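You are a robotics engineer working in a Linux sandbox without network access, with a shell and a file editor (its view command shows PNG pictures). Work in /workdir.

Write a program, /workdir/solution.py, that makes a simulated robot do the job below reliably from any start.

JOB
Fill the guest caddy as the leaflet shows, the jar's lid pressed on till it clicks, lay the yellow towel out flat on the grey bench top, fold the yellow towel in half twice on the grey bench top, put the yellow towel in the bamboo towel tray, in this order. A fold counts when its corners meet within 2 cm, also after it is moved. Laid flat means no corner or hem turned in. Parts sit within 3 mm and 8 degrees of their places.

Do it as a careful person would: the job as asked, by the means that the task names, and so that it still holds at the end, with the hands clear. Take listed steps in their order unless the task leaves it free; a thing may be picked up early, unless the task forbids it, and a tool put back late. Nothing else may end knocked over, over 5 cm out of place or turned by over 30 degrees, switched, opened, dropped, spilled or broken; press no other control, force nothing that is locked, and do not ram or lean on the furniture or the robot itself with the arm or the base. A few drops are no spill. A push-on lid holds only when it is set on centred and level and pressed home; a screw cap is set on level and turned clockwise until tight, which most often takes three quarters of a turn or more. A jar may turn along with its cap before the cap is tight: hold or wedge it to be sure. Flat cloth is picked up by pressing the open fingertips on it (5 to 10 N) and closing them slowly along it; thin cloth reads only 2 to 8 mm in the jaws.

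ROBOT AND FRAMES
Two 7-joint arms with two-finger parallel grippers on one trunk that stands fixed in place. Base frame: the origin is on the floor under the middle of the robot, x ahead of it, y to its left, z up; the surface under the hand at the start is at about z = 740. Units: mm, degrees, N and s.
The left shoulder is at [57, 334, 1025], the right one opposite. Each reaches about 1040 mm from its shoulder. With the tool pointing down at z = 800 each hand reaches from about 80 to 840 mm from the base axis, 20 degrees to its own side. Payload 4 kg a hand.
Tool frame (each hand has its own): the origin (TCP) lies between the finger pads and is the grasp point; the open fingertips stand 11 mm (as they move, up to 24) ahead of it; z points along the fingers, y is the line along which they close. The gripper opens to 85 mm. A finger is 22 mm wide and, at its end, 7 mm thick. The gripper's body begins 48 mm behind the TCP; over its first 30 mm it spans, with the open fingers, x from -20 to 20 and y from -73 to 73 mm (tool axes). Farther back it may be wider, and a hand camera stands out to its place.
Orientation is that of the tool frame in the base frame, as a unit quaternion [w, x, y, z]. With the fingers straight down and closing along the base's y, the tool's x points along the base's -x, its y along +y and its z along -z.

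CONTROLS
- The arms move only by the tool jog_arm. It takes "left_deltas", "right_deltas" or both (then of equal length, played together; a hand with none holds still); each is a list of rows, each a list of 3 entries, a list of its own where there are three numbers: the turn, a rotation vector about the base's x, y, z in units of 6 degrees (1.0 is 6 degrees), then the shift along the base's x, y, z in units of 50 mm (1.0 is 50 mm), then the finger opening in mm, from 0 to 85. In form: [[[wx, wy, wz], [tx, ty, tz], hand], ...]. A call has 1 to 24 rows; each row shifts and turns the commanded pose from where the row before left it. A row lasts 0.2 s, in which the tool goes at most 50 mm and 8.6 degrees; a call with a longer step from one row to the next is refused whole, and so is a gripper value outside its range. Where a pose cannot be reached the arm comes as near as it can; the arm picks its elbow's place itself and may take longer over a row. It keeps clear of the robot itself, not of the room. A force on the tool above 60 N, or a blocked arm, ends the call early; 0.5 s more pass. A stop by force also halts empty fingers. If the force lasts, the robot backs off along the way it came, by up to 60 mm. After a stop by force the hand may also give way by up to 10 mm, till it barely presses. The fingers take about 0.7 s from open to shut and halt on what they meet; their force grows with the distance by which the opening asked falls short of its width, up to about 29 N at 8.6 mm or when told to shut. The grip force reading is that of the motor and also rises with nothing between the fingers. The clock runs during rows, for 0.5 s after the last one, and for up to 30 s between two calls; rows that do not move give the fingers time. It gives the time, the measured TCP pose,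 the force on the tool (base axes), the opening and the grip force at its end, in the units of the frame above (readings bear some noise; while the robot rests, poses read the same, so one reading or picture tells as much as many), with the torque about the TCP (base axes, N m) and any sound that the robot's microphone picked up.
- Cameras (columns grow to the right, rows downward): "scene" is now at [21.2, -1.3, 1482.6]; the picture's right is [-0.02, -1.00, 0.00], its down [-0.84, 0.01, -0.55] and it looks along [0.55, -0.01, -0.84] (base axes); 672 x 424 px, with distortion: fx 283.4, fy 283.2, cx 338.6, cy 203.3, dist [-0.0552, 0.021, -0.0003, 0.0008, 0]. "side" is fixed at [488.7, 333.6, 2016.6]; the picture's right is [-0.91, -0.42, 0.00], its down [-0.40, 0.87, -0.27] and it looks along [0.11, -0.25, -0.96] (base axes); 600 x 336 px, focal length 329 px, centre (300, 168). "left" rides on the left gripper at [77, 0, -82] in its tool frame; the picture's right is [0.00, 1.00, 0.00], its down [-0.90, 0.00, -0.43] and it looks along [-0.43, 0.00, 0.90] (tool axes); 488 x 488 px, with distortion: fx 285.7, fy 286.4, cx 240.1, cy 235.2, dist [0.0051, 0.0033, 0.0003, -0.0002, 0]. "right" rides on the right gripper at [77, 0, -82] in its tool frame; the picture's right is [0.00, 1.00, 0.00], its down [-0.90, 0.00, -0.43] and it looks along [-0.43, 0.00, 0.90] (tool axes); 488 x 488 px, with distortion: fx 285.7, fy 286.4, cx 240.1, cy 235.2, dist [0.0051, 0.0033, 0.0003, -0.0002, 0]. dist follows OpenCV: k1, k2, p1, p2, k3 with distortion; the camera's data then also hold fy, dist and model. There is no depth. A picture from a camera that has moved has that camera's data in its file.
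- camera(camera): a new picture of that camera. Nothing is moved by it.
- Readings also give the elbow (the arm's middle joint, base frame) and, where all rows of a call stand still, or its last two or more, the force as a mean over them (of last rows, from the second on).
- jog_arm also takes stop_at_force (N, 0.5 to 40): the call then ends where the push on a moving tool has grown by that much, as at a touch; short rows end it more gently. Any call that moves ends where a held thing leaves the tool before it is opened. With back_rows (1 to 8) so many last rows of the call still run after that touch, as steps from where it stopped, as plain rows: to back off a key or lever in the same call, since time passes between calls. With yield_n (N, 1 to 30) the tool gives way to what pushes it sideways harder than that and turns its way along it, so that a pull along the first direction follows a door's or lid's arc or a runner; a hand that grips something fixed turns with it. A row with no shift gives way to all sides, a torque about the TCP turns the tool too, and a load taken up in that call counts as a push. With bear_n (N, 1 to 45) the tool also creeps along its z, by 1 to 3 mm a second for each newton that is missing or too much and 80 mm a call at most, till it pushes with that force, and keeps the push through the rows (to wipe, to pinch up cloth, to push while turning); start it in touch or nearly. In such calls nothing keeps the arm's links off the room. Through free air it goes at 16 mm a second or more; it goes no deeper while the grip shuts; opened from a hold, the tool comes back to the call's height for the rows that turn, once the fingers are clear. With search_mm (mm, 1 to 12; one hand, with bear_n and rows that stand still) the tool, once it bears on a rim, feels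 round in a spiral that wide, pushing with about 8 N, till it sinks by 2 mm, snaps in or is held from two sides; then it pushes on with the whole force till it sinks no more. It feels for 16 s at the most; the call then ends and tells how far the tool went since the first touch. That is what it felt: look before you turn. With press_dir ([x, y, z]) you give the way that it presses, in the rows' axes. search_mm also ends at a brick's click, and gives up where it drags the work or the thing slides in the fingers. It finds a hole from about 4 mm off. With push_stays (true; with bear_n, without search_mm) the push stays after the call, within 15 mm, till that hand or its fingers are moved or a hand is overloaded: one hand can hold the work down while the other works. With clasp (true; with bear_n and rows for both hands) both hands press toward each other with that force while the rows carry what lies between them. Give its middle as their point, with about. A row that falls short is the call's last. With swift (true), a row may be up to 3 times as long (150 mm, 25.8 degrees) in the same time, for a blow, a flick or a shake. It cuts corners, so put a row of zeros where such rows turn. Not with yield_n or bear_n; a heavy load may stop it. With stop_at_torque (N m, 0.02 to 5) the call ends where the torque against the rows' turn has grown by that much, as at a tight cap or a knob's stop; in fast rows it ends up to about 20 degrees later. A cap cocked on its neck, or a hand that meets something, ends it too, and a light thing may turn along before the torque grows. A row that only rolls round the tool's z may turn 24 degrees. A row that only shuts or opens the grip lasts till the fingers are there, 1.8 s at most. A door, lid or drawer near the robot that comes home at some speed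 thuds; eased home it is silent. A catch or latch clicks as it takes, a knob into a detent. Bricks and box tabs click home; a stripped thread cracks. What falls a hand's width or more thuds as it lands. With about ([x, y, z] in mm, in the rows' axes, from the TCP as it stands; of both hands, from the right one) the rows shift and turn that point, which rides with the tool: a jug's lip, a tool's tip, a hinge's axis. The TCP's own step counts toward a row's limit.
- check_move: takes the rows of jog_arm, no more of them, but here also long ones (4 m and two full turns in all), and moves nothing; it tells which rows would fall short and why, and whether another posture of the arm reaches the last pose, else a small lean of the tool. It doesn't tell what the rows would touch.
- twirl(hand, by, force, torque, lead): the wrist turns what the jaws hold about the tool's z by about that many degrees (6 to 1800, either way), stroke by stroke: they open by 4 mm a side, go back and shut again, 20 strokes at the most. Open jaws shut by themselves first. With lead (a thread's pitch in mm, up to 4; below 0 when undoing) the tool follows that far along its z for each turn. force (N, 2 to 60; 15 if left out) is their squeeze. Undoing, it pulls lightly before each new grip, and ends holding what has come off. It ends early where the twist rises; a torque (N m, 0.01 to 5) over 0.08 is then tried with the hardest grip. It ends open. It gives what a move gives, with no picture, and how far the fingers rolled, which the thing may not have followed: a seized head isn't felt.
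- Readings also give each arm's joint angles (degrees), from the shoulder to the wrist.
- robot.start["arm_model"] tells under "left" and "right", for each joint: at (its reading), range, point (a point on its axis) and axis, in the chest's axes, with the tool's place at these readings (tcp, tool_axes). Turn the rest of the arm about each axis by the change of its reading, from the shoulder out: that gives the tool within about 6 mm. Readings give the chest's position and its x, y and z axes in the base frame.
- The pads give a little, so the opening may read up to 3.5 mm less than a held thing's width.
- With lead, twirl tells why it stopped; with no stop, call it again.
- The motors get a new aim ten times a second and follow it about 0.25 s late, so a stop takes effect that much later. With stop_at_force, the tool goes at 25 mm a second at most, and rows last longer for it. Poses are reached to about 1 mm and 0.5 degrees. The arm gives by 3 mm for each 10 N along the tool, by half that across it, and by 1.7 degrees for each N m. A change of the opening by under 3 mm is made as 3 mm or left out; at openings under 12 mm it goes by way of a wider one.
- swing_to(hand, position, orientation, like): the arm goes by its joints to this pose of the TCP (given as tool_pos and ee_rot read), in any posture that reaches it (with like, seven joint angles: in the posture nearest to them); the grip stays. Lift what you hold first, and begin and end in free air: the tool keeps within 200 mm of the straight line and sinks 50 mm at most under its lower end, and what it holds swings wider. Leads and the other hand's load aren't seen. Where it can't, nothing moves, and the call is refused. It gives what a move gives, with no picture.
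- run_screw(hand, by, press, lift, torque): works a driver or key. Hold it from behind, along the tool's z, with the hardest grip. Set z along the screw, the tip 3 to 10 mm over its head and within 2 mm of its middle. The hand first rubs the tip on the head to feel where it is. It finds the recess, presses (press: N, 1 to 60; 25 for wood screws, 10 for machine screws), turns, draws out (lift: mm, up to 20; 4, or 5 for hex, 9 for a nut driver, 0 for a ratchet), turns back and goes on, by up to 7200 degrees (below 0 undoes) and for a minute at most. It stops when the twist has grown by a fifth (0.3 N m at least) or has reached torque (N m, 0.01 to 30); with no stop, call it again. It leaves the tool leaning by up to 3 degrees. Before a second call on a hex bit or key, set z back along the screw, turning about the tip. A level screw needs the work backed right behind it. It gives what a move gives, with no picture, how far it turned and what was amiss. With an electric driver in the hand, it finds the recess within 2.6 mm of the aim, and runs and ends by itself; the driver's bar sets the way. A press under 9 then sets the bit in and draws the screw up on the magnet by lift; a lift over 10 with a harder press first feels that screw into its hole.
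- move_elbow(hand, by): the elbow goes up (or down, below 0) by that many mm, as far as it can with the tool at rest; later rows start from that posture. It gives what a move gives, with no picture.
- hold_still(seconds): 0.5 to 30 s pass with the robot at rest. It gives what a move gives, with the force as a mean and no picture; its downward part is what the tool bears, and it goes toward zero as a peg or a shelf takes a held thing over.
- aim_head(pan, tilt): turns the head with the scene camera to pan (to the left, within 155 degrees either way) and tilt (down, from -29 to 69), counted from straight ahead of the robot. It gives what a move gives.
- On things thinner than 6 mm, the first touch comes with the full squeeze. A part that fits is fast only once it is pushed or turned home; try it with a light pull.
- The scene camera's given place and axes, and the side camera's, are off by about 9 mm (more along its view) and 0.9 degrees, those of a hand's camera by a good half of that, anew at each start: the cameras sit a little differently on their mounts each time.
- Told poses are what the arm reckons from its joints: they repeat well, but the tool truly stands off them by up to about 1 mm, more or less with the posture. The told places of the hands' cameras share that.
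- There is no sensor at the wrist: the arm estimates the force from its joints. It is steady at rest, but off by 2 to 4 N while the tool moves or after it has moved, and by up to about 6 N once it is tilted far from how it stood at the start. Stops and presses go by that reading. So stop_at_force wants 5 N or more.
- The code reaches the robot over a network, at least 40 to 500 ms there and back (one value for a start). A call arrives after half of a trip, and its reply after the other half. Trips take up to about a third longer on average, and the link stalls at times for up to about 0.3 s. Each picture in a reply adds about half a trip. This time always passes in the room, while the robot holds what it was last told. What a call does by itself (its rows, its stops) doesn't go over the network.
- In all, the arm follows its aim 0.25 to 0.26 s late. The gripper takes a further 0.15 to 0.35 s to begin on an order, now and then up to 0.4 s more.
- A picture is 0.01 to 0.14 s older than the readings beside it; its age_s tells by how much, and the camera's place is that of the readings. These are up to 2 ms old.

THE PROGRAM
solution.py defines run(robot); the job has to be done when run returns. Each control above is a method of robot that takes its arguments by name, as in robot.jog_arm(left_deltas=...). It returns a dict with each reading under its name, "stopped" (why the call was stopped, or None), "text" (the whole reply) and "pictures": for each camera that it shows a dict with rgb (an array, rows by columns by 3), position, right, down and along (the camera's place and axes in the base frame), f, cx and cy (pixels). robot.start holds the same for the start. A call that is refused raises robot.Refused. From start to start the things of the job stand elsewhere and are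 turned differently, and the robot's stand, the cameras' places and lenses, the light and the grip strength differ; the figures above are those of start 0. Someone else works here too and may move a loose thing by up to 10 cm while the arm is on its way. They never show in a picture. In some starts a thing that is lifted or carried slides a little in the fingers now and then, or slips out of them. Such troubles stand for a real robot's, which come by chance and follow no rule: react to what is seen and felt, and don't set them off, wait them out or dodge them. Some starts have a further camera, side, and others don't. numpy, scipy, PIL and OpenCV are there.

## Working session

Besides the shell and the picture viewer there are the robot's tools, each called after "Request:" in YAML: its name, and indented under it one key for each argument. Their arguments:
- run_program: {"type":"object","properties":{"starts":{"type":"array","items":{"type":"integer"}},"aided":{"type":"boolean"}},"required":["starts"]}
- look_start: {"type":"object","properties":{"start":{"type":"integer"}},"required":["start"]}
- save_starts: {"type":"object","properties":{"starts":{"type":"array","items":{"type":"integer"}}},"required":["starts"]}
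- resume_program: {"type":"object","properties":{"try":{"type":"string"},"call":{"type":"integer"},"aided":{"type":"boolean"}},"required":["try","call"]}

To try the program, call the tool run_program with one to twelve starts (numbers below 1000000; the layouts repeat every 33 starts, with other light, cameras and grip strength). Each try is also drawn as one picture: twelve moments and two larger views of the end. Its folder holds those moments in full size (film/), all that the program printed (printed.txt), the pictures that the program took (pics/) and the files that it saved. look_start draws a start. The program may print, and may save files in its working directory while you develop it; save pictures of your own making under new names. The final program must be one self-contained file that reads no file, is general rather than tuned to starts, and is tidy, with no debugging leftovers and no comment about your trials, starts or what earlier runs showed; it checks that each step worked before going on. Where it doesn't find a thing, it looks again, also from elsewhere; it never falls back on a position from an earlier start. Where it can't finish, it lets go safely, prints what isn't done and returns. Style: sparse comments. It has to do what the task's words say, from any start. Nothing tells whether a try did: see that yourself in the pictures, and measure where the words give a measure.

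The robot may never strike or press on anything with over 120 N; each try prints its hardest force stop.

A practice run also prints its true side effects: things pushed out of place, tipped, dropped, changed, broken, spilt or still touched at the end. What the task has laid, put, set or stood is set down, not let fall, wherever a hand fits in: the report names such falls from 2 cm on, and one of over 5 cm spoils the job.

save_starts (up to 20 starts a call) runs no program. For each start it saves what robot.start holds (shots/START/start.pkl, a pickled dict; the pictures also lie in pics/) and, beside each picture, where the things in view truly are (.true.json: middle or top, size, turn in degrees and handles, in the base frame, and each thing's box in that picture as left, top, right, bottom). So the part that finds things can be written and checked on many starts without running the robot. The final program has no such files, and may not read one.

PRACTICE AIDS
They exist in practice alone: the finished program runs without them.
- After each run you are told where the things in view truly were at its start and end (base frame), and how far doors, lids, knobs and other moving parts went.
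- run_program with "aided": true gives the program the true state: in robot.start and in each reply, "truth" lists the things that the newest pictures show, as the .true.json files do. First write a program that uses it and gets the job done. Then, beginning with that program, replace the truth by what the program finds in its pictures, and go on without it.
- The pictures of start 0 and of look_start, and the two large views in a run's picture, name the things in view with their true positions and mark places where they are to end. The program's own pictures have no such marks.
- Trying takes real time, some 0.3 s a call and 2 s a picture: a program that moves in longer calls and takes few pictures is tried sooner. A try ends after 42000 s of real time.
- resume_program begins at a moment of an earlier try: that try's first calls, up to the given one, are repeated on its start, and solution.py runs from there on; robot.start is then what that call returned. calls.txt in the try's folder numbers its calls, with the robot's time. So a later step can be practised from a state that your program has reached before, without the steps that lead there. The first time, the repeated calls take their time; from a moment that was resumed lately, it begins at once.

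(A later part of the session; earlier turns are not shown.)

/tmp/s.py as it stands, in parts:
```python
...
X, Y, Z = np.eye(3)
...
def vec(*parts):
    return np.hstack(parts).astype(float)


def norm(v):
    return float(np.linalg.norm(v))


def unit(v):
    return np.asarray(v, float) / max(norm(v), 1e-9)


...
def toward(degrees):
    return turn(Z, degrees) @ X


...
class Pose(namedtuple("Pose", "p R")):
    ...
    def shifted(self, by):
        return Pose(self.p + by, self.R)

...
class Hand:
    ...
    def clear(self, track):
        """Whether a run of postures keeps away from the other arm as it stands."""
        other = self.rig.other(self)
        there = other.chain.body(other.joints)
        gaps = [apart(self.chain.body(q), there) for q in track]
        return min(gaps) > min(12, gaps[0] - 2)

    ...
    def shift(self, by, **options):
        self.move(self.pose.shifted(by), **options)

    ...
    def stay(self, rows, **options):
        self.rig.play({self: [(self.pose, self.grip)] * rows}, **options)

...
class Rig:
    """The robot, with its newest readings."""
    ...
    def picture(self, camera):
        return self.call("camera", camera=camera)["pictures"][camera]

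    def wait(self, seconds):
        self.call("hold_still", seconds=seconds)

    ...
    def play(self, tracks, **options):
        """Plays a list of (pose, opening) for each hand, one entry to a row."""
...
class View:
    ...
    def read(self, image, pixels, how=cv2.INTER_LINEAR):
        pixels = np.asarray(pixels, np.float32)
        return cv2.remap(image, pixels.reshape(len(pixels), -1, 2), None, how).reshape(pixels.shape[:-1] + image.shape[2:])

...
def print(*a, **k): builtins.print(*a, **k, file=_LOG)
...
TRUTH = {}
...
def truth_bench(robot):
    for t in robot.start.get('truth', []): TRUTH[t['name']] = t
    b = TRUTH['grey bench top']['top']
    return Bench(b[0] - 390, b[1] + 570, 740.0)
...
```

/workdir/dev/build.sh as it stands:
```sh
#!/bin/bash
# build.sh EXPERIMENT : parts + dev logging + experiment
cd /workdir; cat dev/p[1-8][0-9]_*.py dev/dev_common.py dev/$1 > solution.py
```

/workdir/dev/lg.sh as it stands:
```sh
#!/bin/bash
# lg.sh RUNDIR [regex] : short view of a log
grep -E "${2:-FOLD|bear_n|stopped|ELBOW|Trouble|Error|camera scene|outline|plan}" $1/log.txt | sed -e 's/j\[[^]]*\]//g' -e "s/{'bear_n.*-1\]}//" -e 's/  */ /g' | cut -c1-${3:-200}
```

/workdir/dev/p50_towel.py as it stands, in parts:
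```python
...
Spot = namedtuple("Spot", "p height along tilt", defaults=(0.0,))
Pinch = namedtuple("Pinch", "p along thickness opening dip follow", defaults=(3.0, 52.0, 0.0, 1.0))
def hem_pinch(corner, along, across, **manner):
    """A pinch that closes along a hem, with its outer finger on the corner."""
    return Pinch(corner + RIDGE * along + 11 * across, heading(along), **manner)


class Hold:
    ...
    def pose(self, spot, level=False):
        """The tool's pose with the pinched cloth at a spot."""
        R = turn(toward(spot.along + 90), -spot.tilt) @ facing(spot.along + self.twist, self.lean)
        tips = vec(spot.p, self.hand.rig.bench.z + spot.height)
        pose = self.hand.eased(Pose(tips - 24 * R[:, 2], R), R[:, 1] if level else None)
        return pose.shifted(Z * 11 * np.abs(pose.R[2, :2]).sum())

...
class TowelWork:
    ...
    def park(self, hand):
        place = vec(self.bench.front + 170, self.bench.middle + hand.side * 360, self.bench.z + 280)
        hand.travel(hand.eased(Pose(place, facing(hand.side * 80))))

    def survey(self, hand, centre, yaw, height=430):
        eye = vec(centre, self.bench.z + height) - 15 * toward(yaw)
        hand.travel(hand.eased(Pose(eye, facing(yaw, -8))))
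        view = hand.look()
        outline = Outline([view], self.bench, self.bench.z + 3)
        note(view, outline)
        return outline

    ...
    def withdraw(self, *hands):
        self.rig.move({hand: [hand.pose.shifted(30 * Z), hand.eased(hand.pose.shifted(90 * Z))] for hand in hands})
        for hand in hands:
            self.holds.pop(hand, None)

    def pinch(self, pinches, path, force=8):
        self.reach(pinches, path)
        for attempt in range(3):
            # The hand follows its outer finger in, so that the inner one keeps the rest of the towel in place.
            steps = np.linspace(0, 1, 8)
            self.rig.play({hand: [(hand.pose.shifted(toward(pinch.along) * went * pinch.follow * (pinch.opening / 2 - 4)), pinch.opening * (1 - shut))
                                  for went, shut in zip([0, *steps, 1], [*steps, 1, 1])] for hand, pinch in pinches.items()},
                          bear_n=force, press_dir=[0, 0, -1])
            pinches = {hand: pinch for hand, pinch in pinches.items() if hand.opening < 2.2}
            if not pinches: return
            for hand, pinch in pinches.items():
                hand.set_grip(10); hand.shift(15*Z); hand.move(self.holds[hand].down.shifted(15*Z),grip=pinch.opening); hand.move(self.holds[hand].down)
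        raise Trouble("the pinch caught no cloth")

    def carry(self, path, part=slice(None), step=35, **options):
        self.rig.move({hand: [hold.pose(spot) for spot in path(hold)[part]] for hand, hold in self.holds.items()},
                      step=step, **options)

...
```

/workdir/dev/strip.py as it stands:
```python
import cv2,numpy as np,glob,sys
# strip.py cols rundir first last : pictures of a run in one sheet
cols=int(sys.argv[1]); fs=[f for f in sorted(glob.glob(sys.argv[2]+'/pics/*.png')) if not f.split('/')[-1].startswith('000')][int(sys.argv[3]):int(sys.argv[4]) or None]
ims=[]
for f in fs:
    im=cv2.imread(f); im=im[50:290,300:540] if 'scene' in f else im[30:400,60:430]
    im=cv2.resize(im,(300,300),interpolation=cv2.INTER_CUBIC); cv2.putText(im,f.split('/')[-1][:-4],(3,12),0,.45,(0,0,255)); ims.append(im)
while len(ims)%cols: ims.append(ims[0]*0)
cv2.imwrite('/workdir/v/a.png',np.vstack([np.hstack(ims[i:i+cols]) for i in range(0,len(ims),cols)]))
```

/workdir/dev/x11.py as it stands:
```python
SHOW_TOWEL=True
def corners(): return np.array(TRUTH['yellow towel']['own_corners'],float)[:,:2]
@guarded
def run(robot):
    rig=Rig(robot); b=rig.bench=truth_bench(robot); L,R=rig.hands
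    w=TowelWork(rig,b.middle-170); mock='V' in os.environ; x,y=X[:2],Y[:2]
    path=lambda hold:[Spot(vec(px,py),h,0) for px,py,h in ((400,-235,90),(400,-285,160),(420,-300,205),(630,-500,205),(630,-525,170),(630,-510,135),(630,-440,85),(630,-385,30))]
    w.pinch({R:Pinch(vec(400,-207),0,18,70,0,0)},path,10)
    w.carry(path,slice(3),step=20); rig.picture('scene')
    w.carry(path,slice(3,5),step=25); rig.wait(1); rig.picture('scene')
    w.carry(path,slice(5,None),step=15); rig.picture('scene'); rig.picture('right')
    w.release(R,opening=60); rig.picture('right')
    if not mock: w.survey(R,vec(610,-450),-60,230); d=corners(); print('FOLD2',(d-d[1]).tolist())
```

```bash
cd /workdir; dev/lg.sh runs/025_start11 "FOLD|camera|bear_n|Trouble|outline"; python3 dev/strip.py 3 runs/025_start11 0 0
```

```text
#3 jog_a t=214.0 w=582 r [ 400.1 -200.2 774.3] F[-0.8 -1.5 1.8] o60.0 stopped in row 3 (right hand): the held thing left the tool; the commanded pose is now the measured one 
#5 camera scene ('[[297, -341, 746], [293, -309, 749], [301, -314, 743], [299, -320, 756]]', 0.28, 773.0)
#8 camera scene ('[[297, -341, 746], [293, -309, 749], [301, -314, 743], [299, -320, 756]]', 0.28, 773.0)
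#10 camera scene ('[[297, -341, 746], [293, -309, 749], [301, -314, 743], [299, -320, 756]]', 0.28, 773.0)
#11 camera right ('[[297, -341, 746], [293, -309, 749], [301, -314, 743], [299, -320, 756]]', 0.28, 773.0)
#14 camera right ('[[297, -341, 746], [293, -309, 749], [301, -314, 743], [299, -320, 756]]', 0.28, 773.0)
#16 camera right ('[[297, -341, 746], [293, -309, 749], [301, -314, 743], [299, -320, 756]]', 0.28, 773.0)
 outline area 3864 blind 0.48 [ 488. -340.] a119 s33/100
FOLD2 [[4.0, -32.0], [0.0, 0.0], [8.0, -5.0], [6.0, -11.0]]
```

View /workdir/v/a.png

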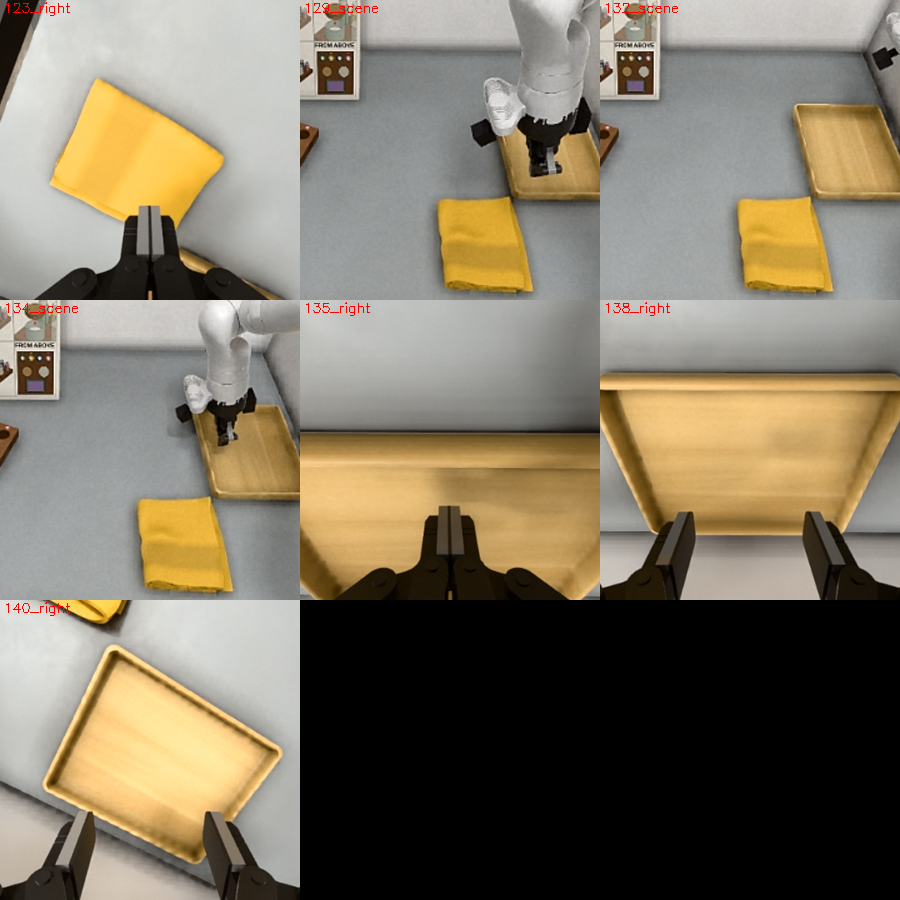

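```bash
cd /workdir; python3 - <<'E'
s=open('dev/p50_towel.py').read()
old=s[s.index("            steps = np.linspace(0, 1, 8)\n"):s.index("            pinches = {hand: pinch for hand, pinch in pinches.items() if hand.opening < 2.2}")]
new='''            self.rig.play({hand: [(hand.pose, pinch.opening)] * 3 for hand, pinch in pinches.items()}, bear_n=force, press_dir=[0, 0, -1])
            steps = np.linspace(0, 1, 8)
            self.rig.play({hand: [(hand.pose.shifted(toward(pinch.along) * went * pinch.follow * (pinch.opening / 2 - 4)), pinch.opening * (1 - shut))
                                  for went, shut in zip([0, *steps, 1], [*steps, 1, 1])] for hand, pinch in pinches.items()},
                          bear_n=force, press_dir=[0, 0, -1])
            if self.rig.stopped:
                self.rig.play({hand: [(hand.pose, hand.opening * (1 - shut)) for shut in (*steps, 1)] for hand in pinches}, bear_n=force, press_dir=[0, 0, -1])
'''
open('dev/p50_towel.py','w').write(s.replace(old,new))
E
sed -i 's/Pinch(vec(400,-207),0,18,70,0,0)/Pinch(vec(400,-207),0,10,70,0,0)/' dev/x11.py; dev/build.sh x11.py; V=0 N=11 python3 dev/mock.py 11 | grep -E "LIMIT|ARMS|plan|Error|Trouble"
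```

```text
   plan 1.6 [('right', -90, 16)]
```

Request:
resume_program:
  try: "024_start11"
  call: 92
  aided: true

```text
start 11: the program ran to its end; ended at 237 s after 17 calls; force stops 0; side effects: none; picture: runs/026_start11/film.png
truly, at the start (base frame, mm): walnut guest caddy middle [614.0, 190.0, 753.0], turned -112.0 degrees; green shampoo bottle middle [730.0, 430.0, 786.0], turned -86.0 degrees; yellow conditioner bottle middle [723.0, 519.0, 786.0], turned -86.0 degrees; blue shower gel bottle middle [733.0, 385.0, 786.0], turned -86.0 degrees; pink body milk bottle middle [727.0, 475.0, 786.0], turned -86.0 degrees; cotton pad jar middle [655.0, 494.0, 769.0], turned -86.0 degrees; white tumbler middle [662.0, 399.0, 785.0], turned -86.0 degrees; guest soap dish middle [523.0, 472.0, 754.0], turned -86.0 degrees; lavender soap bar middle [588.0, 484.0, 758.0], turned -86.0 degrees; wooden jar lid middle [592.0, 394.0, 754.0], turned -86.0 degrees; yellow towel middle [622.0, -98.0, 762.0], its own corners [[636.0, 6.0, 743.0], [538.0, -87.0, 754.0], [489.0, -192.0, 744.0], [680.0, -18.0, 766.0]], 25% lying open; grey bench top top [600.0, -10.0, 740.0], turned -90.0 degrees; bamboo towel tray top [630.0, -450.0, 746.0], turned -90.0 degrees; cream toiletries tray middle [624.0, 442.0, 746.0], turned -86.0 degrees
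truly, at the end (base frame, mm): walnut guest caddy middle [614.0, 190.0, 753.0], turned -112.0 degrees; green shampoo bottle middle [730.0, 430.0, 786.0], turned -86.0 degrees; yellow conditioner bottle middle [723.0, 519.0, 786.0], turned -86.0 degrees; blue shower gel bottle middle [733.0, 385.0, 786.0], turned -86.0 degrees; pink body milk bottle middle [727.0, 475.0, 786.0], turned -86.0 degrees; cotton pad jar middle [655.0, 494.0, 769.0], turned -86.0 degrees; white tumbler middle [662.0, 399.0, 785.0], turned -86.0 degrees; guest soap dish middle [523.0, 472.0, 754.0], turned -86.0 degrees; lavender soap bar middle [588.0, 484.0, 758.0], turned -86.0 degrees; wooden jar lid middle [592.0, 394.0, 754.0], turned -86.0 degrees; yellow towel middle [624.0, -442.0, 770.0], its own corners [[541.0, -521.0, 750.0], [593.0, -508.0, 749.0], [632.0, -511.0, 749.0], [551.0, -490.0, 749.0]], 20% lying open; grey bench top top [600.0, -10.0, 740.0], turned -90.0 degrees; bamboo towel tray top [630.0, -450.0, 746.0], turned -90.0 degrees; bamboo towel tray middle [630.0, -450.0, 754.0], turned -90.0 degrees; cream toiletries tray middle [624.0, 442.0, 746.0], turned -86.0 degrees
```

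```bash
cd /workdir; dev/lg.sh runs/026_start11 "FOLD|camera|bear_n|Trouble|outline"; python3 dev/strip.py 3 runs/026_start11 1 0
```

```text
#3 jog_a t=213.4 w=29 r [ 400.2 -199.3 770.4] F[-0.6 -1.6 6.2] o70.3 
#4 jog_a t=217.8 w=83 r [ 400.7 -198.4 777.3] F[-1.8 1. 9.5] o16.3 
#6 camera scene ('[[371, -419, 856], [389, -389, 847], [401, -380, 832], [376, -400, 869]]', 0.13, 972.0)
#9 camera scene ('[[526, -577, 836], [565, -563, 820], [595, -564, 797], [544, -571, 848]]', 0.11, 941.0)
#11 camera scene ('[[544, -518, 756], [592, -507, 749], [632, -512, 749], [551, -489, 754]]', 0.17, 812.0)
#12 camera right ('[[544, -518, 755], [592, -507, 749], [632, -512, 749], [551, -489, 754]]', 0.17, 812.0)
#15 camera right ('[[541, -521, 750], [593, -508, 749], [632, -511, 749], [551, -490, 749]]', 0.2, 808.0)
#17 camera right ('[[541, -521, 750], [593, -508, 749], [632, -511, 749], [551, -490, 749]]', 0.2, 808.0)
 outline area 28279 blind 0.13 [ 714. -540.] a89 s48/80 [ 721. -390.] a106 s31/54 [ 669. -354.] a36 s68/13 [ 600. -357.] a14 s15/70 [ 555. -406.] a114 s26/58
FOLD2 [[-52.0, -13.0], [0.0, 0.0], [39.0, -3.0], [-42.0, 18.0]]
```

View /workdir/v/a.png

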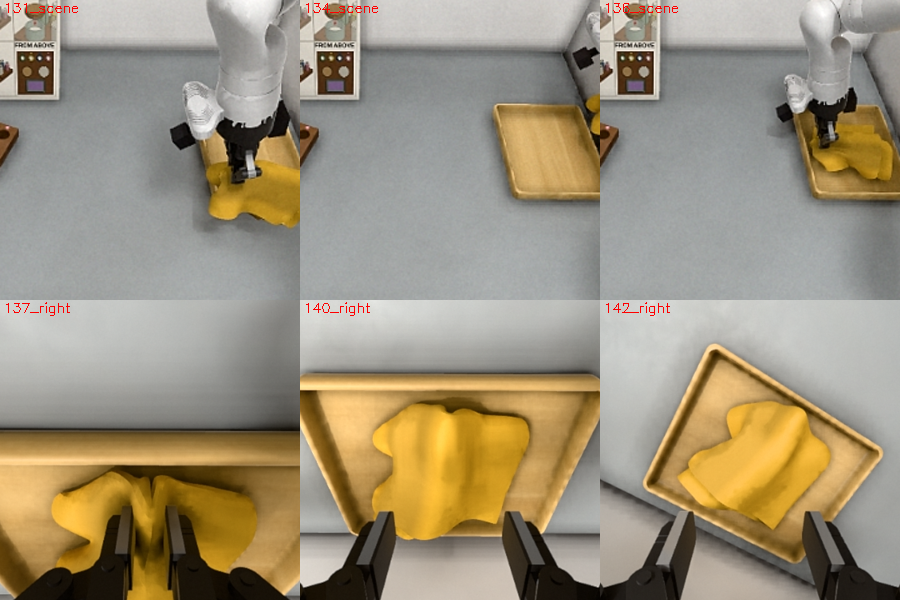

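```bash
cd /workdir; cat > dev/x11.py <<'E'
SHOW_TOWEL=True
def corners(): return np.array(TRUTH['yellow towel']['own_corners'],float)[:,:2]
@guarded
def run(robot):
    rig=Rig(robot); b=rig.bench=truth_bench(robot); L,R=rig.hands
    w=TowelWork(rig,b.middle-170); mock='V' in os.environ; x,y=X[:2],Y[:2]
    u=toward(33)[:2]; c=vec(301,-314); g=vec(530,-518)
    P=Pinch(c+49*u,36,6,64,0,1); off=P.p-c+28*toward(P.along)[:2]
    path=lambda hold:[Spot(o+off+a*u,h,P.along) for o,a,h in ((c,25,80),(c,100,180),(c,150,250),(g,175,250),(g,185,190),(g,110,125),(g,25,40),(g,0,16))]
    w.pinch({R:P},path,10); rig.picture('right')
    w.carry(path,slice(3),step=20); rig.wait(1); rig.picture('scene')
    w.carry(path,slice(3,5),step=25); rig.wait(1); rig.picture('scene')
    w.carry(path,slice(5,None),step=15); rig.picture('scene'); rig.picture('right')
    R.stay(3,bear_n=6,press_dir=[0,0,-1])
    rig.play({R:[(R.pose.shifted(-toward(P.along)*t*24),16+48*t) for t in np.linspace(0,1,8)]},bear_n=6,press_dir=[0,0,-1]); rig.picture('right')
    w.withdraw(R); rig.picture('right')
    if not mock: w.survey(R,vec(610,-450),-60,230); d=corners(); print('FOLD2',(d-d[1]).tolist())
E
dev/build.sh x11.py; V=0 N=11 python3 dev/mock.py 11 | grep -E "LIMIT|ARMS|plan|Error|Trouble"
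```

```text
   plan 2.0 [('right', -90, 0)]
```

Request:
resume_program:
  try: "024_start11"
  call: 92
  aided: true

```text
start 11: the program ran to its end; ended at 241 s after 21 calls; force stops 0; side effects: none; picture: runs/027_start11/film.png
truly, at the start (base frame, mm): walnut guest caddy middle [614.0, 190.0, 753.0], turned -112.0 degrees; green shampoo bottle middle [730.0, 430.0, 786.0], turned -86.0 degrees; yellow conditioner bottle middle [723.0, 519.0, 786.0], turned -86.0 degrees; blue shower gel bottle middle [733.0, 385.0, 786.0], turned -86.0 degrees; pink body milk bottle middle [727.0, 475.0, 786.0], turned -86.0 degrees; cotton pad jar middle [655.0, 494.0, 769.0], turned -86.0 degrees; white tumbler middle [662.0, 399.0, 785.0], turned -86.0 degrees; guest soap dish middle [523.0, 472.0, 754.0], turned -86.0 degrees; lavender soap bar middle [588.0, 484.0, 758.0], turned -86.0 degrees; wooden jar lid middle [592.0, 394.0, 754.0], turned -86.0 degrees; yellow towel middle [622.0, -98.0, 762.0], its own corners [[636.0, 6.0, 743.0], [538.0, -87.0, 754.0], [489.0, -192.0, 744.0], [680.0, -18.0, 766.0]], 25% lying open; grey bench top top [600.0, -10.0, 740.0], turned -90.0 degrees; bamboo towel tray top [630.0, -450.0, 746.0], turned -90.0 degrees; cream toiletries tray middle [624.0, 442.0, 746.0], turned -86.0 degrees
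truly, at the end (base frame, mm): walnut guest caddy middle [614.0, 190.0, 753.0], turned -112.0 degrees; green shampoo bottle middle [730.0, 430.0, 786.0], turned -86.0 degrees; yellow conditioner bottle middle [723.0, 519.0, 786.0], turned -86.0 degrees; blue shower gel bottle middle [733.0, 385.0, 786.0], turned -86.0 degrees; pink body milk bottle middle [727.0, 475.0, 786.0], turned -86.0 degrees; cotton pad jar middle [655.0, 494.0, 769.0], turned -86.0 degrees; white tumbler middle [662.0, 399.0, 785.0], turned -86.0 degrees; guest soap dish middle [523.0, 472.0, 754.0], turned -86.0 degrees; lavender soap bar middle [588.0, 484.0, 758.0], turned -86.0 degrees; wooden jar lid middle [592.0, 394.0, 754.0], turned -86.0 degrees; yellow towel middle [633.0, -451.0, 761.0], its own corners [[545.0, -530.0, 749.0], [541.0, -505.0, 751.0], [631.0, -479.0, 749.0], [541.0, -521.0, 756.0]], 26% lying open; grey bench top top [600.0, -10.0, 740.0], turned -90.0 degrees; bamboo towel tray top [630.0, -450.0, 746.0], turned -90.0 degrees; bamboo towel tray middle [630.0, -450.0, 754.0], turned -90.0 degrees; cream toiletries tray middle [624.0, 442.0, 746.0], turned -86.0 degrees
```

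```bash
cd /workdir; dev/lg.sh runs/027_start11 "FOLD|camera|bear_n|Trouble|outline|stopped"; python3 dev/strip.py 4 runs/027_start11 1 0
```

```text
#3 jog_a t=213.6 w=43 r [ 342.1 -287. 770.6] F[ 0.6 -1.5 7.1] o64.3 
#4 jog_a t=216.7 w=92 r [ 362.7 -271.7 776. ] F[-3. -2.3 9.3] o11.5 
#5 camera right ('[[341, -311, 745], [337, -282, 743], [346, -285, 741], [342, -295, 755]]', 0.23, 782.0)
#8 camera scene ('[[483, -225, 962], [477, -206, 956], [497, -218, 947], [478, -214, 977]]', 0.13, 1022.0)
#11 camera scene ('[[741, -411, 904], [734, -391, 898], [755, -404, 889], [735, -400, 919]]', 0.13, 964.0)
#13 camera scene ('[[580, -512, 749], [574, -491, 749], [634, -481, 748], [579, -499, 756]]', 0.22, 798.0)
#14 camera right ('[[580, -512, 749], [574, -491, 749], [634, -481, 748], [579, -499, 756]]', 0.22, 798.0)
#15 jog_a t=234.3 w=384 r [ 591.4 -469.2 788.1] F[1.5 0.5 6.4] o11.3 
#16 jog_a t=237.0 w=424 r [ 570.3 -483.2 783.1] F[0.7 1.1 3.4] o64.8 
#17 camera right ('[[548, -531, 750], [543, -506, 751], [632, -479, 748], [543, -521, 757]]', 0.26, 783.0)
#19 camera right ('[[545, -530, 749], [541, -505, 751], [631, -479, 749], [541, -521, 756]]', 0.26, 781.0)
#21 camera right ('[[545, -530, 749], [541, -505, 751], [631, -479, 749], [541, -521, 756]]', 0.26, 781.0)
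 outline area 37105 blind 0.18 [ 648. -565.] a37 s12/15 [ 654. -560.] a11 s116/15 [ 740. -373.] a102 s94/31 [ 533. -404.] a110 s44/134
FOLD2 [[4.0, -25.0], [0.0, 0.0], [90.0, 26.0], [0.0, -16.0]]
```

View /workdir/v/a.png

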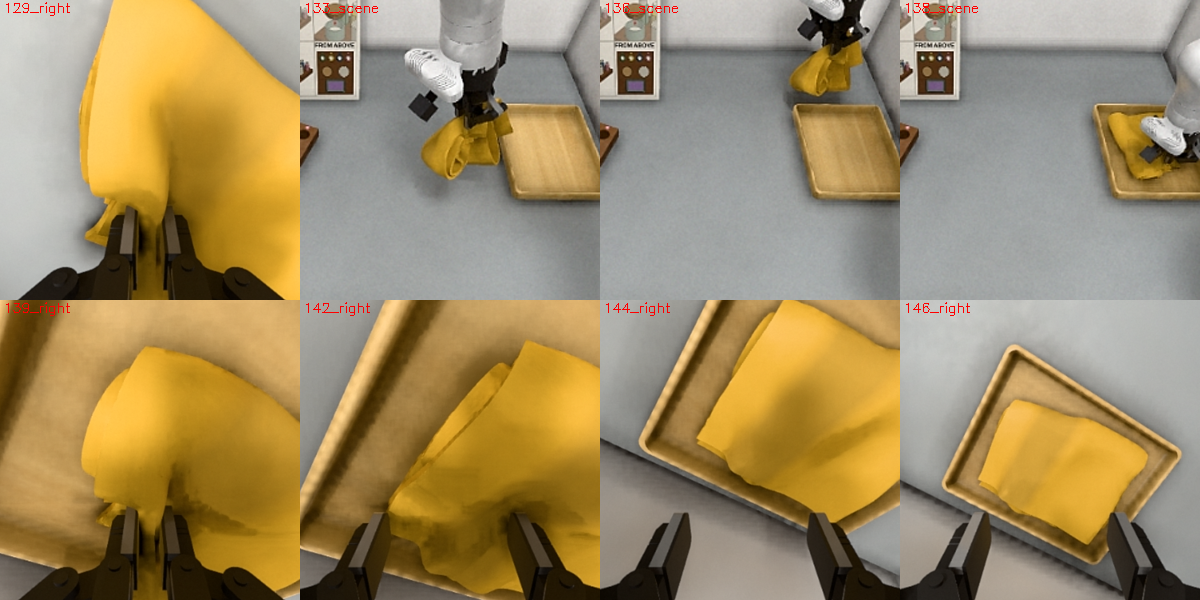

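```bash
cd /workdir; cat > dev/x12.py <<'E'
SHOW_TOWEL=True
def corners(): return np.array(TRUTH['yellow towel']['own_corners'],float)[:,:2]
def fold(w,P,goals,tops,back,brush=True):
    rig=w.rig
    def at(st): return lambda hold:[Spot(goals[hold.hand]+a*toward(hold.pinch.along)[:2],tops[hold.hand]+h,hold.pinch.along) for a,h in st]
    def path(hold):
        pinch=hold.pinch; start=pinch.p+22*toward(pinch.along)[:2]; run=at([(-back,0)])(hold)[0].p-start; n=norm(run)+30
        return [Spot(start+t*run,tops[hold.hand]+10+lift*n,pinch.along) for t,lift in ((0.04,0.08),(0.38,0.37),(0.6,0.37),(0.92,0.1),(1,0))]+at([(15,10)])(hold)
    w.pinch(P,path,10); w.carry(path,slice(3),step=25); w.carry(path,slice(3,5),step=20)
    rig.picture('right')
    rig.play({h:[(h.pose,30)] for h in P})
    w.carry(at([(5-back,45)]))
    for h in P: rig.picture(h.name)
    if brush:
        for h in P: h.grip=0
        w.carry(at([(-112,45),(-112,30),(-112,1.5)]),step=20)
        w.carry(at([(-80,1.5),(-58,19),(-42,21),(-18,9),(8,6),(14,60)]),step=9)
        for h in P: rig.picture(h.name)
    w.holds.clear()
def transfer(w,c,g,P,fin):
    rig=w.rig; R=rig.right; u=toward(33)[:2]; a=toward(P.along)
    off=P.p-c+(P.opening/2-4)*a[:2]
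    path=lambda hold:[Spot(o+off+a*u,h,P.along) for o,a,h in ((c,25,80),(c,100,180),(c,150,260),(g,175,260),(g,185,205),(g,110,135),(g,5,50),*fin(g))]
    w.pinch({R:P},path,10); rig.picture('right')
    w.carry(path,slice(3),step=20); rig.wait(1); rig.picture('scene')
    w.carry(path,slice(3,5),step=25); rig.wait(1)
    w.carry(path,slice(5,7),step=15); rig.picture('right')
    w.carry(path,slice(7,None),step=8); rig.picture('right')
    R.stay(3,bear_n=6,press_dir=[0,0,-1])
    rig.play({R:[(R.pose.shifted(-a*t*24),16+48*t) for t in np.linspace(0,1,8)]},bear_n=6,press_dir=[0,0,-1]); rig.picture('right')
    R.shift(-vec(u,0)*20,step=6,bear_n=6,press_dir=[0,0,-1])
    w.withdraw(R); rig.picture('right')
@guarded
def run(robot):
    rig=Rig(robot); b=rig.bench=truth_bench(robot); L,R=rig.hands
    w=TowelWork(rig,b.middle-170); mock='V' in os.environ; x,y=X[:2],Y[:2]
    c=np.array([[685,-21],[687,-315],[289,-322],[288,-27.]])
    u=unit(c[1]-c[0]); v=unit(c[3]-c[0])
    fold(w,{L:hem_pinch(c[0],v,u),R:hem_pinch(c[1],v,-u)},{L:c[3]+19*u+3*x,R:c[2]-2*u+3*x},{L:12,R:12},57)
    d=corners() if not mock else c[[3,2,2,3]]; print('FOLD1',d[0]-d[3],d[1]-d[2])
    if max(norm(d[0]-d[3]),norm(d[1]-d[2]))>19: return
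    w.park(L); l,r=vec((d[0]+d[3])[0]/2,d[3][1]),vec((d[1]+d[2])[0]/2,d[2][1])
    fold(w,{R:Pinch(l-26*y+15*x,-90,6,64,5),L:Pinch(l-24*y+172*x,-90,6,64,5)},{R:r+15*x,L:r+172*x},{R:24,L:34},69,False)
    w.withdraw(L,R); w.park(L)
    if not mock: w.survey(R,vec(400,-240),-60,230); d=corners(); print('FOLD2',(d-d[2]).tolist())
    c=d.mean(0) if not mock else vec(300,-320)
    transfer(w,c,vec(530,-518),Pinch(c+26*toward(40)[:2],40,6,64,5,1),lambda g:[(g,5,36),(g,25,16)])
    if not mock: w.survey(R,vec(610,-450),-60,230); d=corners(); print('FOLD3',(d-d[2]).tolist())
E
dev/build.sh x12.py; V=0 N=11 python3 dev/mock.py 11 | grep -E "LIMIT|ARMS|plan|Error|Trouble"
```

```text
   plan 1.9 [('right', 90, 0), ('left', -90, 0)]
   plan 6.3 [('right', 90, -16), ('left', -90, 16)]
   plan 4.0 [('right', -90, 0)]
```

Request:
resume_program:
  try: "018_start11"
  call: 58
  aided: true

```text
start 11: the program ran to its end; ended at 240 s after 55 calls; force stops 0; side effects: none; picture: runs/028_start11/film.png
truly, at the start (base frame, mm): walnut guest caddy middle [614.0, 190.0, 753.0], turned -112.0 degrees; green shampoo bottle middle [730.0, 430.0, 786.0], turned -86.0 degrees; yellow conditioner bottle middle [723.0, 519.0, 786.0], turned -86.0 degrees; blue shower gel bottle middle [733.0, 385.0, 786.0], turned -86.0 degrees; pink body milk bottle middle [727.0, 475.0, 786.0], turned -86.0 degrees; cotton pad jar middle [655.0, 494.0, 769.0], turned -86.0 degrees; white tumbler middle [662.0, 399.0, 785.0], turned -86.0 degrees; guest soap dish middle [523.0, 472.0, 754.0], turned -86.0 degrees; lavender soap bar middle [588.0, 484.0, 758.0], turned -86.0 degrees; wooden jar lid middle [592.0, 394.0, 754.0], turned -86.0 degrees; yellow towel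 middle [622.0, -98.0, 762.0], its own corners [[636.0, 6.0, 743.0], [538.0, -87.0, 754.0], [489.0, -192.0, 744.0], [680.0, -18.0, 766.0]], 25% lying open; grey bench top top [600.0, -10.0, 740.0], turned -90.0 degrees; bamboo towel tray top [630.0, -450.0, 746.0], turned -90.0 degrees; cream toiletries tray middle [624.0, 442.0, 746.0], turned -86.0 degrees
truly, at the end (base frame, mm): walnut guest caddy middle [614.0, 190.0, 753.0], turned -112.0 degrees; green shampoo bottle middle [730.0, 430.0, 786.0], turned -86.0 degrees; yellow conditioner bottle middle [723.0, 519.0, 786.0], turned -86.0 degrees; blue shower gel bottle middle [733.0, 385.0, 786.0], turned -86.0 degrees; pink body milk bottle middle [727.0, 475.0, 786.0], turned -86.0 degrees; cotton pad jar middle [655.0, 494.0, 769.0], turned -86.0 degrees; white tumbler middle [662.0, 399.0, 785.0], turned -86.0 degrees; guest soap dish middle [523.0, 472.0, 754.0], turned -86.0 degrees; lavender soap bar middle [588.0, 484.0, 758.0], turned -86.0 degrees; wooden jar lid middle [592.0, 394.0, 754.0], turned -86.0 degrees; yellow towel middle [630.0, -450.0, 758.0], its own corners [[541.0, -514.0, 764.0], [561.0, -497.0, 754.0], [539.0, -511.0, 749.0], [540.0, -500.0, 774.0]], 27% lying open; grey bench top top [600.0, -10.0, 740.0], turned -90.0 degrees; bamboo towel tray top [630.0, -450.0, 746.0], turned -90.0 degrees; bamboo towel tray middle [630.0, -450.0, 754.0], turned -90.0 degrees; cream toiletries tray middle [624.0, 442.0, 746.0], turned -86.0 degrees
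```

```bash
cd /workdir; dev/lg.sh runs/028_start11 "FOLD|camera|bear_n|Trouble|outline|stopped"; python3 dev/strip.py 4 runs/028_start11 2 0
```

```text
#4 jog_a t=142.9 w=32 l [654.7 -32.2 764.3] F[-1.4 0.7 7.2] o52.1 r [ 656.8 -304.1 764.3] F[-3. -1. 8.9] o52.3 
#5 jog_a t=146.0 w=62 l [636. -32.5 767.4] F[ 3.8 0. 10.6] o6.5 r [ 638.7 -304.5 767.9] F[ 4.2 -1.8 9.5] o4.8 
#8 camera right ('[[364, -36, 753], [362, -330, 752], [294, -322, 743], [298, -28, 754]]', 0.51, 776.0)
#11 camera left ('[[364, -35, 757], [356, -330, 762], [294, -323, 743], [298, -28, 754]]', 0.51, 774.0)
#12 camera right ('[[364, -35, 757], [356, -330, 762], [294, -323, 743], [298, -28, 754]]', 0.51, 774.0)
#15 camera left ('[[291, -39, 748], [292, -328, 751], [294, -322, 743], [297, -27, 750]]', 0.51, 759.0)
#16 camera right ('[[291, -39, 748], [292, -328, 751], [294, -322, 743], [297, -27, 750]]', 0.51, 759.0)
FOLD1 [ -6. -12.] [-2. -6.]
#21 jog_a t=180.2 w=218 l [473.1 -49.6 762.8] F[-0.8 1. 5.1] o64.3 r [309.3 -51.3 761.4] F[-2. -0.6 7.1] o64.3 
#22 jog_a t=183.2 w=249 l [473.6 -76.7 770.5] F[-0.2 2.2 10.6] o7.2 r [311. -76.4 770.2] F[ 0.6 1.6 12.1] o8.4 
#25 camera right ('[[297, -253, 808], [293, -316, 751], [295, -310, 743], [312, -250, 801]]', 0.26, 819.0)
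#28 camera right ('[[294, -315, 757], [293, -316, 751], [295, -310, 743], [295, -297, 760]]', 0.26, 777.0)
#29 camera left ('[[294, -315, 757], [293, -316, 751], [295, -310, 743], [295, -297, 760]]', 0.26, 777.0)
#33 camera right ('[[294, -315, 757], [293, -316, 751], [295, -310, 743], [295, -297, 760]]', 0.26, 777.0)
 outline area 29238 blind 0.28 [ 296. -326.] a95 s63/159 [ 505. -183.] a94 s200/65 [ 302. -165.] a87 s159/199
FOLD2 [[-1.0, -5.0], [-2.0, -6.0], [0.0, 0.0], [0.0, 13.0]]
#36 jog_a t=208.1 w=396 r [ 315.7 -297.1 767.5] F[-0.6 0.6 5.4] o64.3 
#37 jog_a t=211.6 w=440 r [ 336.7 -280.5 773.4] F[-2.2 -6.3 13.2] o10.8 
#38 camera right ('[[333, -282, 753], [334, -280, 749], [327, -279, 746], [327, -273, 772]]', 0.24, 783.0)
#41 camera scene ('[[460, -197, 1000], [460, -196, 996], [454, -196, 992], [452, -185, 1018]]', 0.14, 1028.0)
#45 camera right ('[[574, -485, 795], [574, -484, 790], [567, -485, 786], [566, -473, 812]]', 0.24, 823.0)
#47 camera right ('[[591, -475, 763], [591, -475, 759], [584, -475, 755], [583, -464, 781]]', 0.25, 791.0)
#48 jog_a t=231.1 w=663 r [ 593. -471. 783.9] F[-3.3 -1.5 6. ] o10.1 
#49 jog_a t=234.4 w=711 r [ 574.2 -485.1 781.2] F[0.3 0.4 1.3] o64.3 
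#50 camera right ('[[559, -502, 764], [577, -486, 754], [555, -501, 749], [559, -489, 774]]', 0.27, 779.0)
#51 jog_a t=236.2 w=738 r [ 558.4 -495.7 777.4] F[ 3.2 -0.8 3.7] o64.8 
#53 camera right ('[[541, -514, 764], [561, -497, 754], [539, -511, 749], [540, -500, 774]]', 0.27, 780.0)
#55 camera right ('[[541, -514, 764], [561, -497, 754], [539, -511, 749], [540, -500, 774]]', 0.27, 780.0)
 outline area 38365 blind 0.16 [ 538. -537.] a101 s80/131 [ 641. -558.] a16 s30/51 [ 752. -386.] a99 s90/55 [ 544. -364.] a102 s39/172
FOLD3 [[2.0, -3.0], [22.0, 14.0], [0.0, 0.0], [1.0, 11.0]]
```

View /workdir/v/a.png

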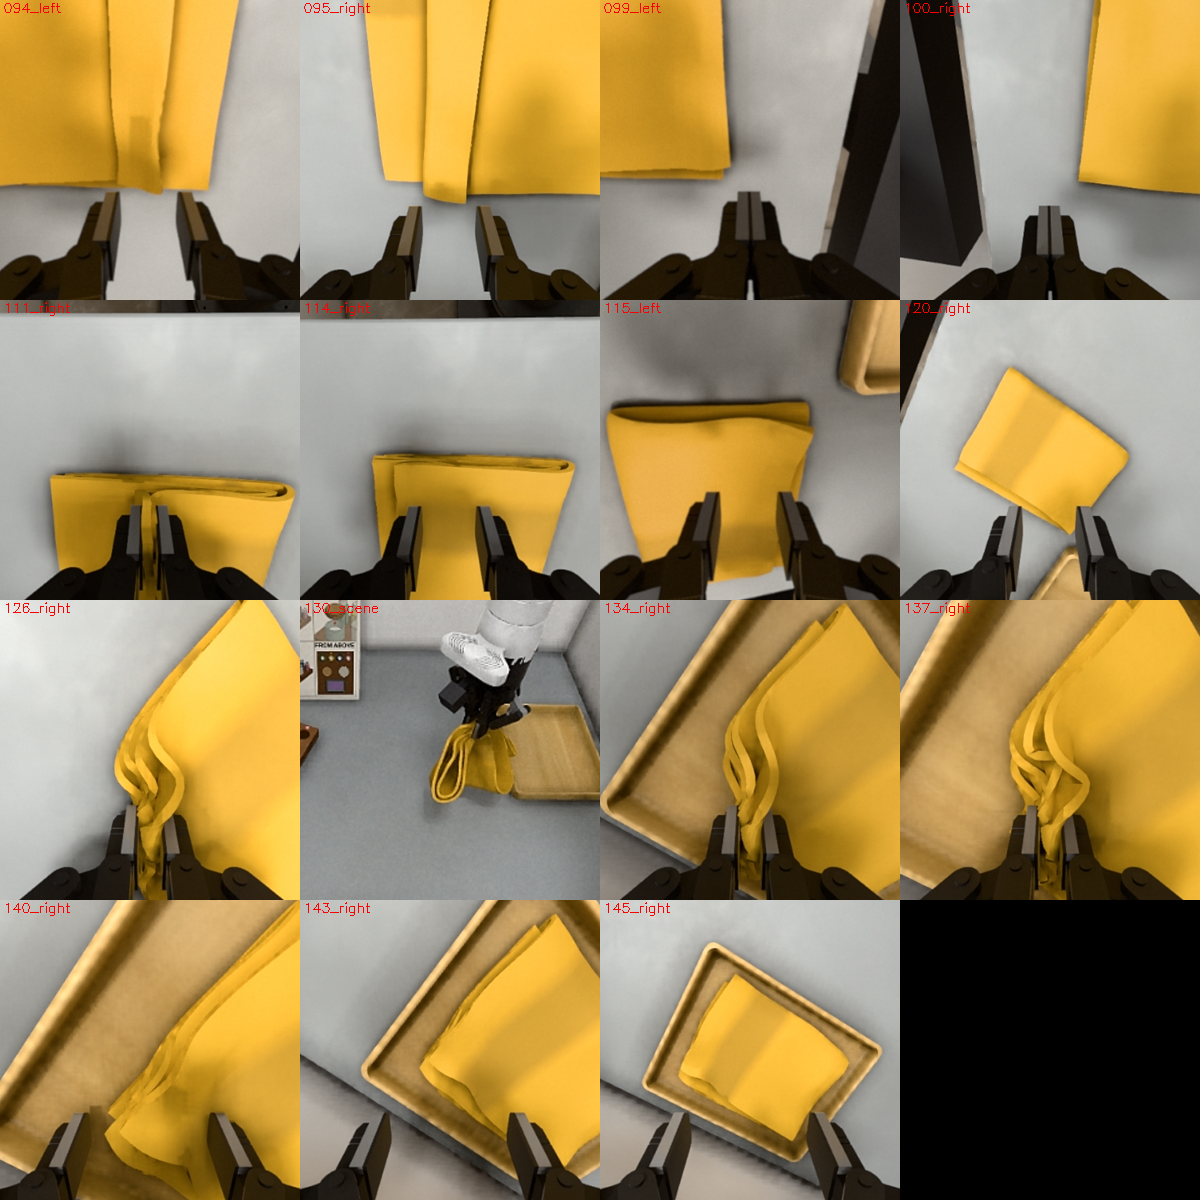

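```bash
cd /workdir; sed -n 74,80p runs/028_start11/calls.txt; python3 - <<'E'
s=open('dev/x12.py').read()
a=s.index("    c=np.array([[685"); b=s.index("    w.withdraw(L,R)")
s=s[:a]+'''    d=np.array([[291,-39],[292,-328],[294,-322],[297,-27.]]); l,r=vec(294,-39),vec(293,-322)
    fold(w,{R:Pinch(l-34*y+15*x,-90,6,60),L:Pinch(vec(294,-29)-36*y+172*x,-90,6,60)},{R:r+15*x,L:r+172*x},{R:24,L:34},72,False)
'''+s[b:]
a=s.index("    R.stay(3,bear_n=6"); b=s.index("    w.withdraw(R)")
s=s[:a]+'''    rig.play({R:[(R.pose.shifted(-a*t*24),16+48*t) for t in np.linspace(0,1,6)]}); rig.picture('right')
'''+s[b:]
s=s.replace("[(g,5,36),(g,25,16)]","[(g,0,36),(g,8,20)]")
open('dev/x13.py','w').write(s)
E
dev/build.sh x13.py; V=0 N=11 python3 dev/mock.py 11 | grep -E "LIMIT|ARMS|plan|Error|Trouble"; grep -n "^#1[5-9]" runs/028_start11/log.txt | cut -c1-150
```

```text
74 162.8 s camera
75 166.8 s jog_arm
76 172.7 s jog_arm
77 177.4 s jog_arm
78 178.9 s jog_arm
79 180.2 s jog_arm
80 183.2 s jog_arm
   plan 5.9 [('right', 90, 0), ('left', 90, -30)]
   plan 4.1 [('right', -90, 0)]
17:#15 camera left ('[[291, -39, 748], [292, -328, 751], [294, -322, 743], [297, -27, 750]]', 0.51, 759.0)
18:#16 camera right ('[[291, -39, 748], [292, -328, 751], [294, -322, 743], [297, -27, 750]]', 0.51, 759.0)
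20:#17 jog_a t=166.8 w=184  l [ 379.4  348.9 1019.7] j[-17   4 -15 108   1  68 102] F[ 1.3 -0.9  2.9] o0.0  
22:#18 jog_a t=172.7 w=198  r [308.4 -50.5 849.1] j[ 25  32 -36 112  28  48 102] F[ 1.1 -2.3 -0.4] o63.6  
23:#19 jog_a t=177.4 w=207  l [472.9 -47.3 852.2] j[ 33  52  -5  64  -9  75 -32] F[-1.8 -0.6 -0.9] o64.1  
```

Request:
resume_program:
  try: "028_start11"
  call: 75
  aided: true

```text
start 11: the program ran to its end; ended at 233 s after 36 calls; force stops 0; side effects: none; picture: runs/029_start11/film.png
truly, at the start (base frame, mm): walnut guest caddy middle [614.0, 190.0, 753.0], turned -112.0 degrees; green shampoo bottle middle [730.0, 430.0, 786.0], turned -86.0 degrees; yellow conditioner bottle middle [723.0, 519.0, 786.0], turned -86.0 degrees; blue shower gel bottle middle [733.0, 385.0, 786.0], turned -86.0 degrees; pink body milk bottle middle [727.0, 475.0, 786.0], turned -86.0 degrees; cotton pad jar middle [655.0, 494.0, 769.0], turned -86.0 degrees; white tumbler middle [662.0, 399.0, 785.0], turned -86.0 degrees; guest soap dish middle [523.0, 472.0, 754.0], turned -86.0 degrees; lavender soap bar middle [588.0, 484.0, 758.0], turned -86.0 degrees; wooden jar lid middle [592.0, 394.0, 754.0], turned -86.0 degrees; yellow towel middle [622.0, -98.0, 762.0], its own corners [[636.0, 6.0, 743.0], [538.0, -87.0, 754.0], [489.0, -192.0, 744.0], [680.0, -18.0, 766.0]], 25% lying open; grey bench top top [600.0, -10.0, 740.0], turned -90.0 degrees; bamboo towel tray top [630.0, -450.0, 746.0], turned -90.0 degrees; cream toiletries tray middle [624.0, 442.0, 746.0], turned -86.0 degrees
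truly, at the end (base frame, mm): walnut guest caddy middle [614.0, 190.0, 753.0], turned -112.0 degrees; green shampoo bottle middle [730.0, 430.0, 786.0], turned -86.0 degrees; yellow conditioner bottle middle [723.0, 519.0, 786.0], turned -86.0 degrees; blue shower gel bottle middle [733.0, 385.0, 786.0], turned -86.0 degrees; pink body milk bottle middle [727.0, 475.0, 786.0], turned -86.0 degrees; cotton pad jar middle [655.0, 494.0, 769.0], turned -86.0 degrees; white tumbler middle [662.0, 399.0, 785.0], turned -86.0 degrees; guest soap dish middle [523.0, 472.0, 754.0], turned -86.0 degrees; lavender soap bar middle [588.0, 484.0, 758.0], turned -86.0 degrees; wooden jar lid middle [592.0, 394.0, 754.0], turned -86.0 degrees; yellow towel middle [659.0, -409.0, 760.0], its own corners [[519.0, -510.0, 776.0], [615.0, -392.0, 749.0], [559.0, -271.0, 747.0], [842.0, -337.0, 752.0]], 46% lying open; grey bench top top [600.0, -10.0, 740.0], turned -90.0 degrees; bamboo towel tray top [630.0, -450.0, 746.0], turned -90.0 degrees; bamboo towel tray middle [630.0, -450.0, 754.0], turned -90.0 degrees; cream toiletries tray middle [624.0, 442.0, 746.0], turned -86.0 degrees
```

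```bash
cd /workdir; dev/lg.sh runs/029_start11 "FOLD|camera|bear_n|Trouble|outline|stopped"; python3 dev/strip.py 4 runs/029_start11 0 0
```

```text
#4 jog_a t=180.3 w=249 l [473.1 -64.8 765.7] F[-1.2 0.2 6.8] o60.7 r [309.1 -72.6 766.8] F[-0.6 -1.8 4.8] o60.7 
#5 jog_a t=183.3 w=286 l [474.3 -89.8 771.1] F[-0.7 2.4 11.6] o8.9 r [310.3 -95.6 770.8] F[ 1. 2.3 11.4] o4.8 
#8 camera right ('[[291, -240, 765], [294, -327, 751], [296, -321, 743], [437, -156, 748]]', 0.27, 805.0)
#11 camera right ('[[298, -225, 761], [294, -327, 751], [296, -321, 743], [436, -156, 748]]', 0.27, 788.0)
#12 camera left ('[[298, -225, 761], [294, -327, 751], [296, -321, 743], [436, -156, 748]]', 0.27, 788.0)
#16 camera right ('[[298, -225, 761], [294, -327, 751], [296, -321, 743], [436, -156, 748]]', 0.27, 788.0)
 outline area 29769 blind 0.29 [ 299. -337.] a90 s59/49 [ 505. -199.] a88 s51/49 [ 440. -162.] a110 s49/28 [ 302. -172.] a106 s111/44
FOLD2 [[2.0, 96.0], [-2.0, -6.0], [0.0, 0.0], [140.0, 165.0]]
#19 jog_a t=206.4 w=456 r [ 350. -242.3 772.1] F[ 0.4 -1.4 10.7] o65.3 
#20 jog_a t=209.5 w=527 r [ 370.4 -224.4 776.5] F[-1.6 -4.1 9.8] o7.2 
#21 camera right ('[[335, -197, 769], [321, -279, 755], [325, -277, 744], [439, -150, 751]]', 0.24, 790.0)
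#24 camera scene ('[[463, -109, 1006], [472, -113, 900], [398, -269, 743], [537, -43, 749]]', 0.24, 1021.0)
#28 camera right ('[[539, -449, 798], [604, -397, 749], [558, -272, 747], [840, -335, 754]]', 0.41, 814.0)
#30 camera right ('[[543, -451, 775], [608, -396, 749], [559, -271, 747], [840, -338, 753]]', 0.42, 792.0)
#32 camera right ('[[529, -471, 775], [615, -392, 749], [559, -271, 747], [842, -337, 752]]', 0.45, 792.0)
#34 camera right ('[[519, -510, 776], [615, -392, 749], [559, -271, 747], [842, -337, 752]]', 0.46, 792.0)
#36 camera right ('[[519, -510, 776], [615, -392, 749], [559, -271, 747], [842, -337, 752]]', 0.46, 792.0)
 outline area 59473 blind 0.09 [ 515. -567.] a51 s14/14 [ 852. -341.] a89 s133/60 [ 562. -276.] a83 s49/171 [ 580. -356.] a144 s52/12 [ 521. -355.] a44 s16/13
FOLD3 [[-40.0, -239.0], [56.0, -121.0], [0.0, 0.0], [283.0, -66.0]]
```

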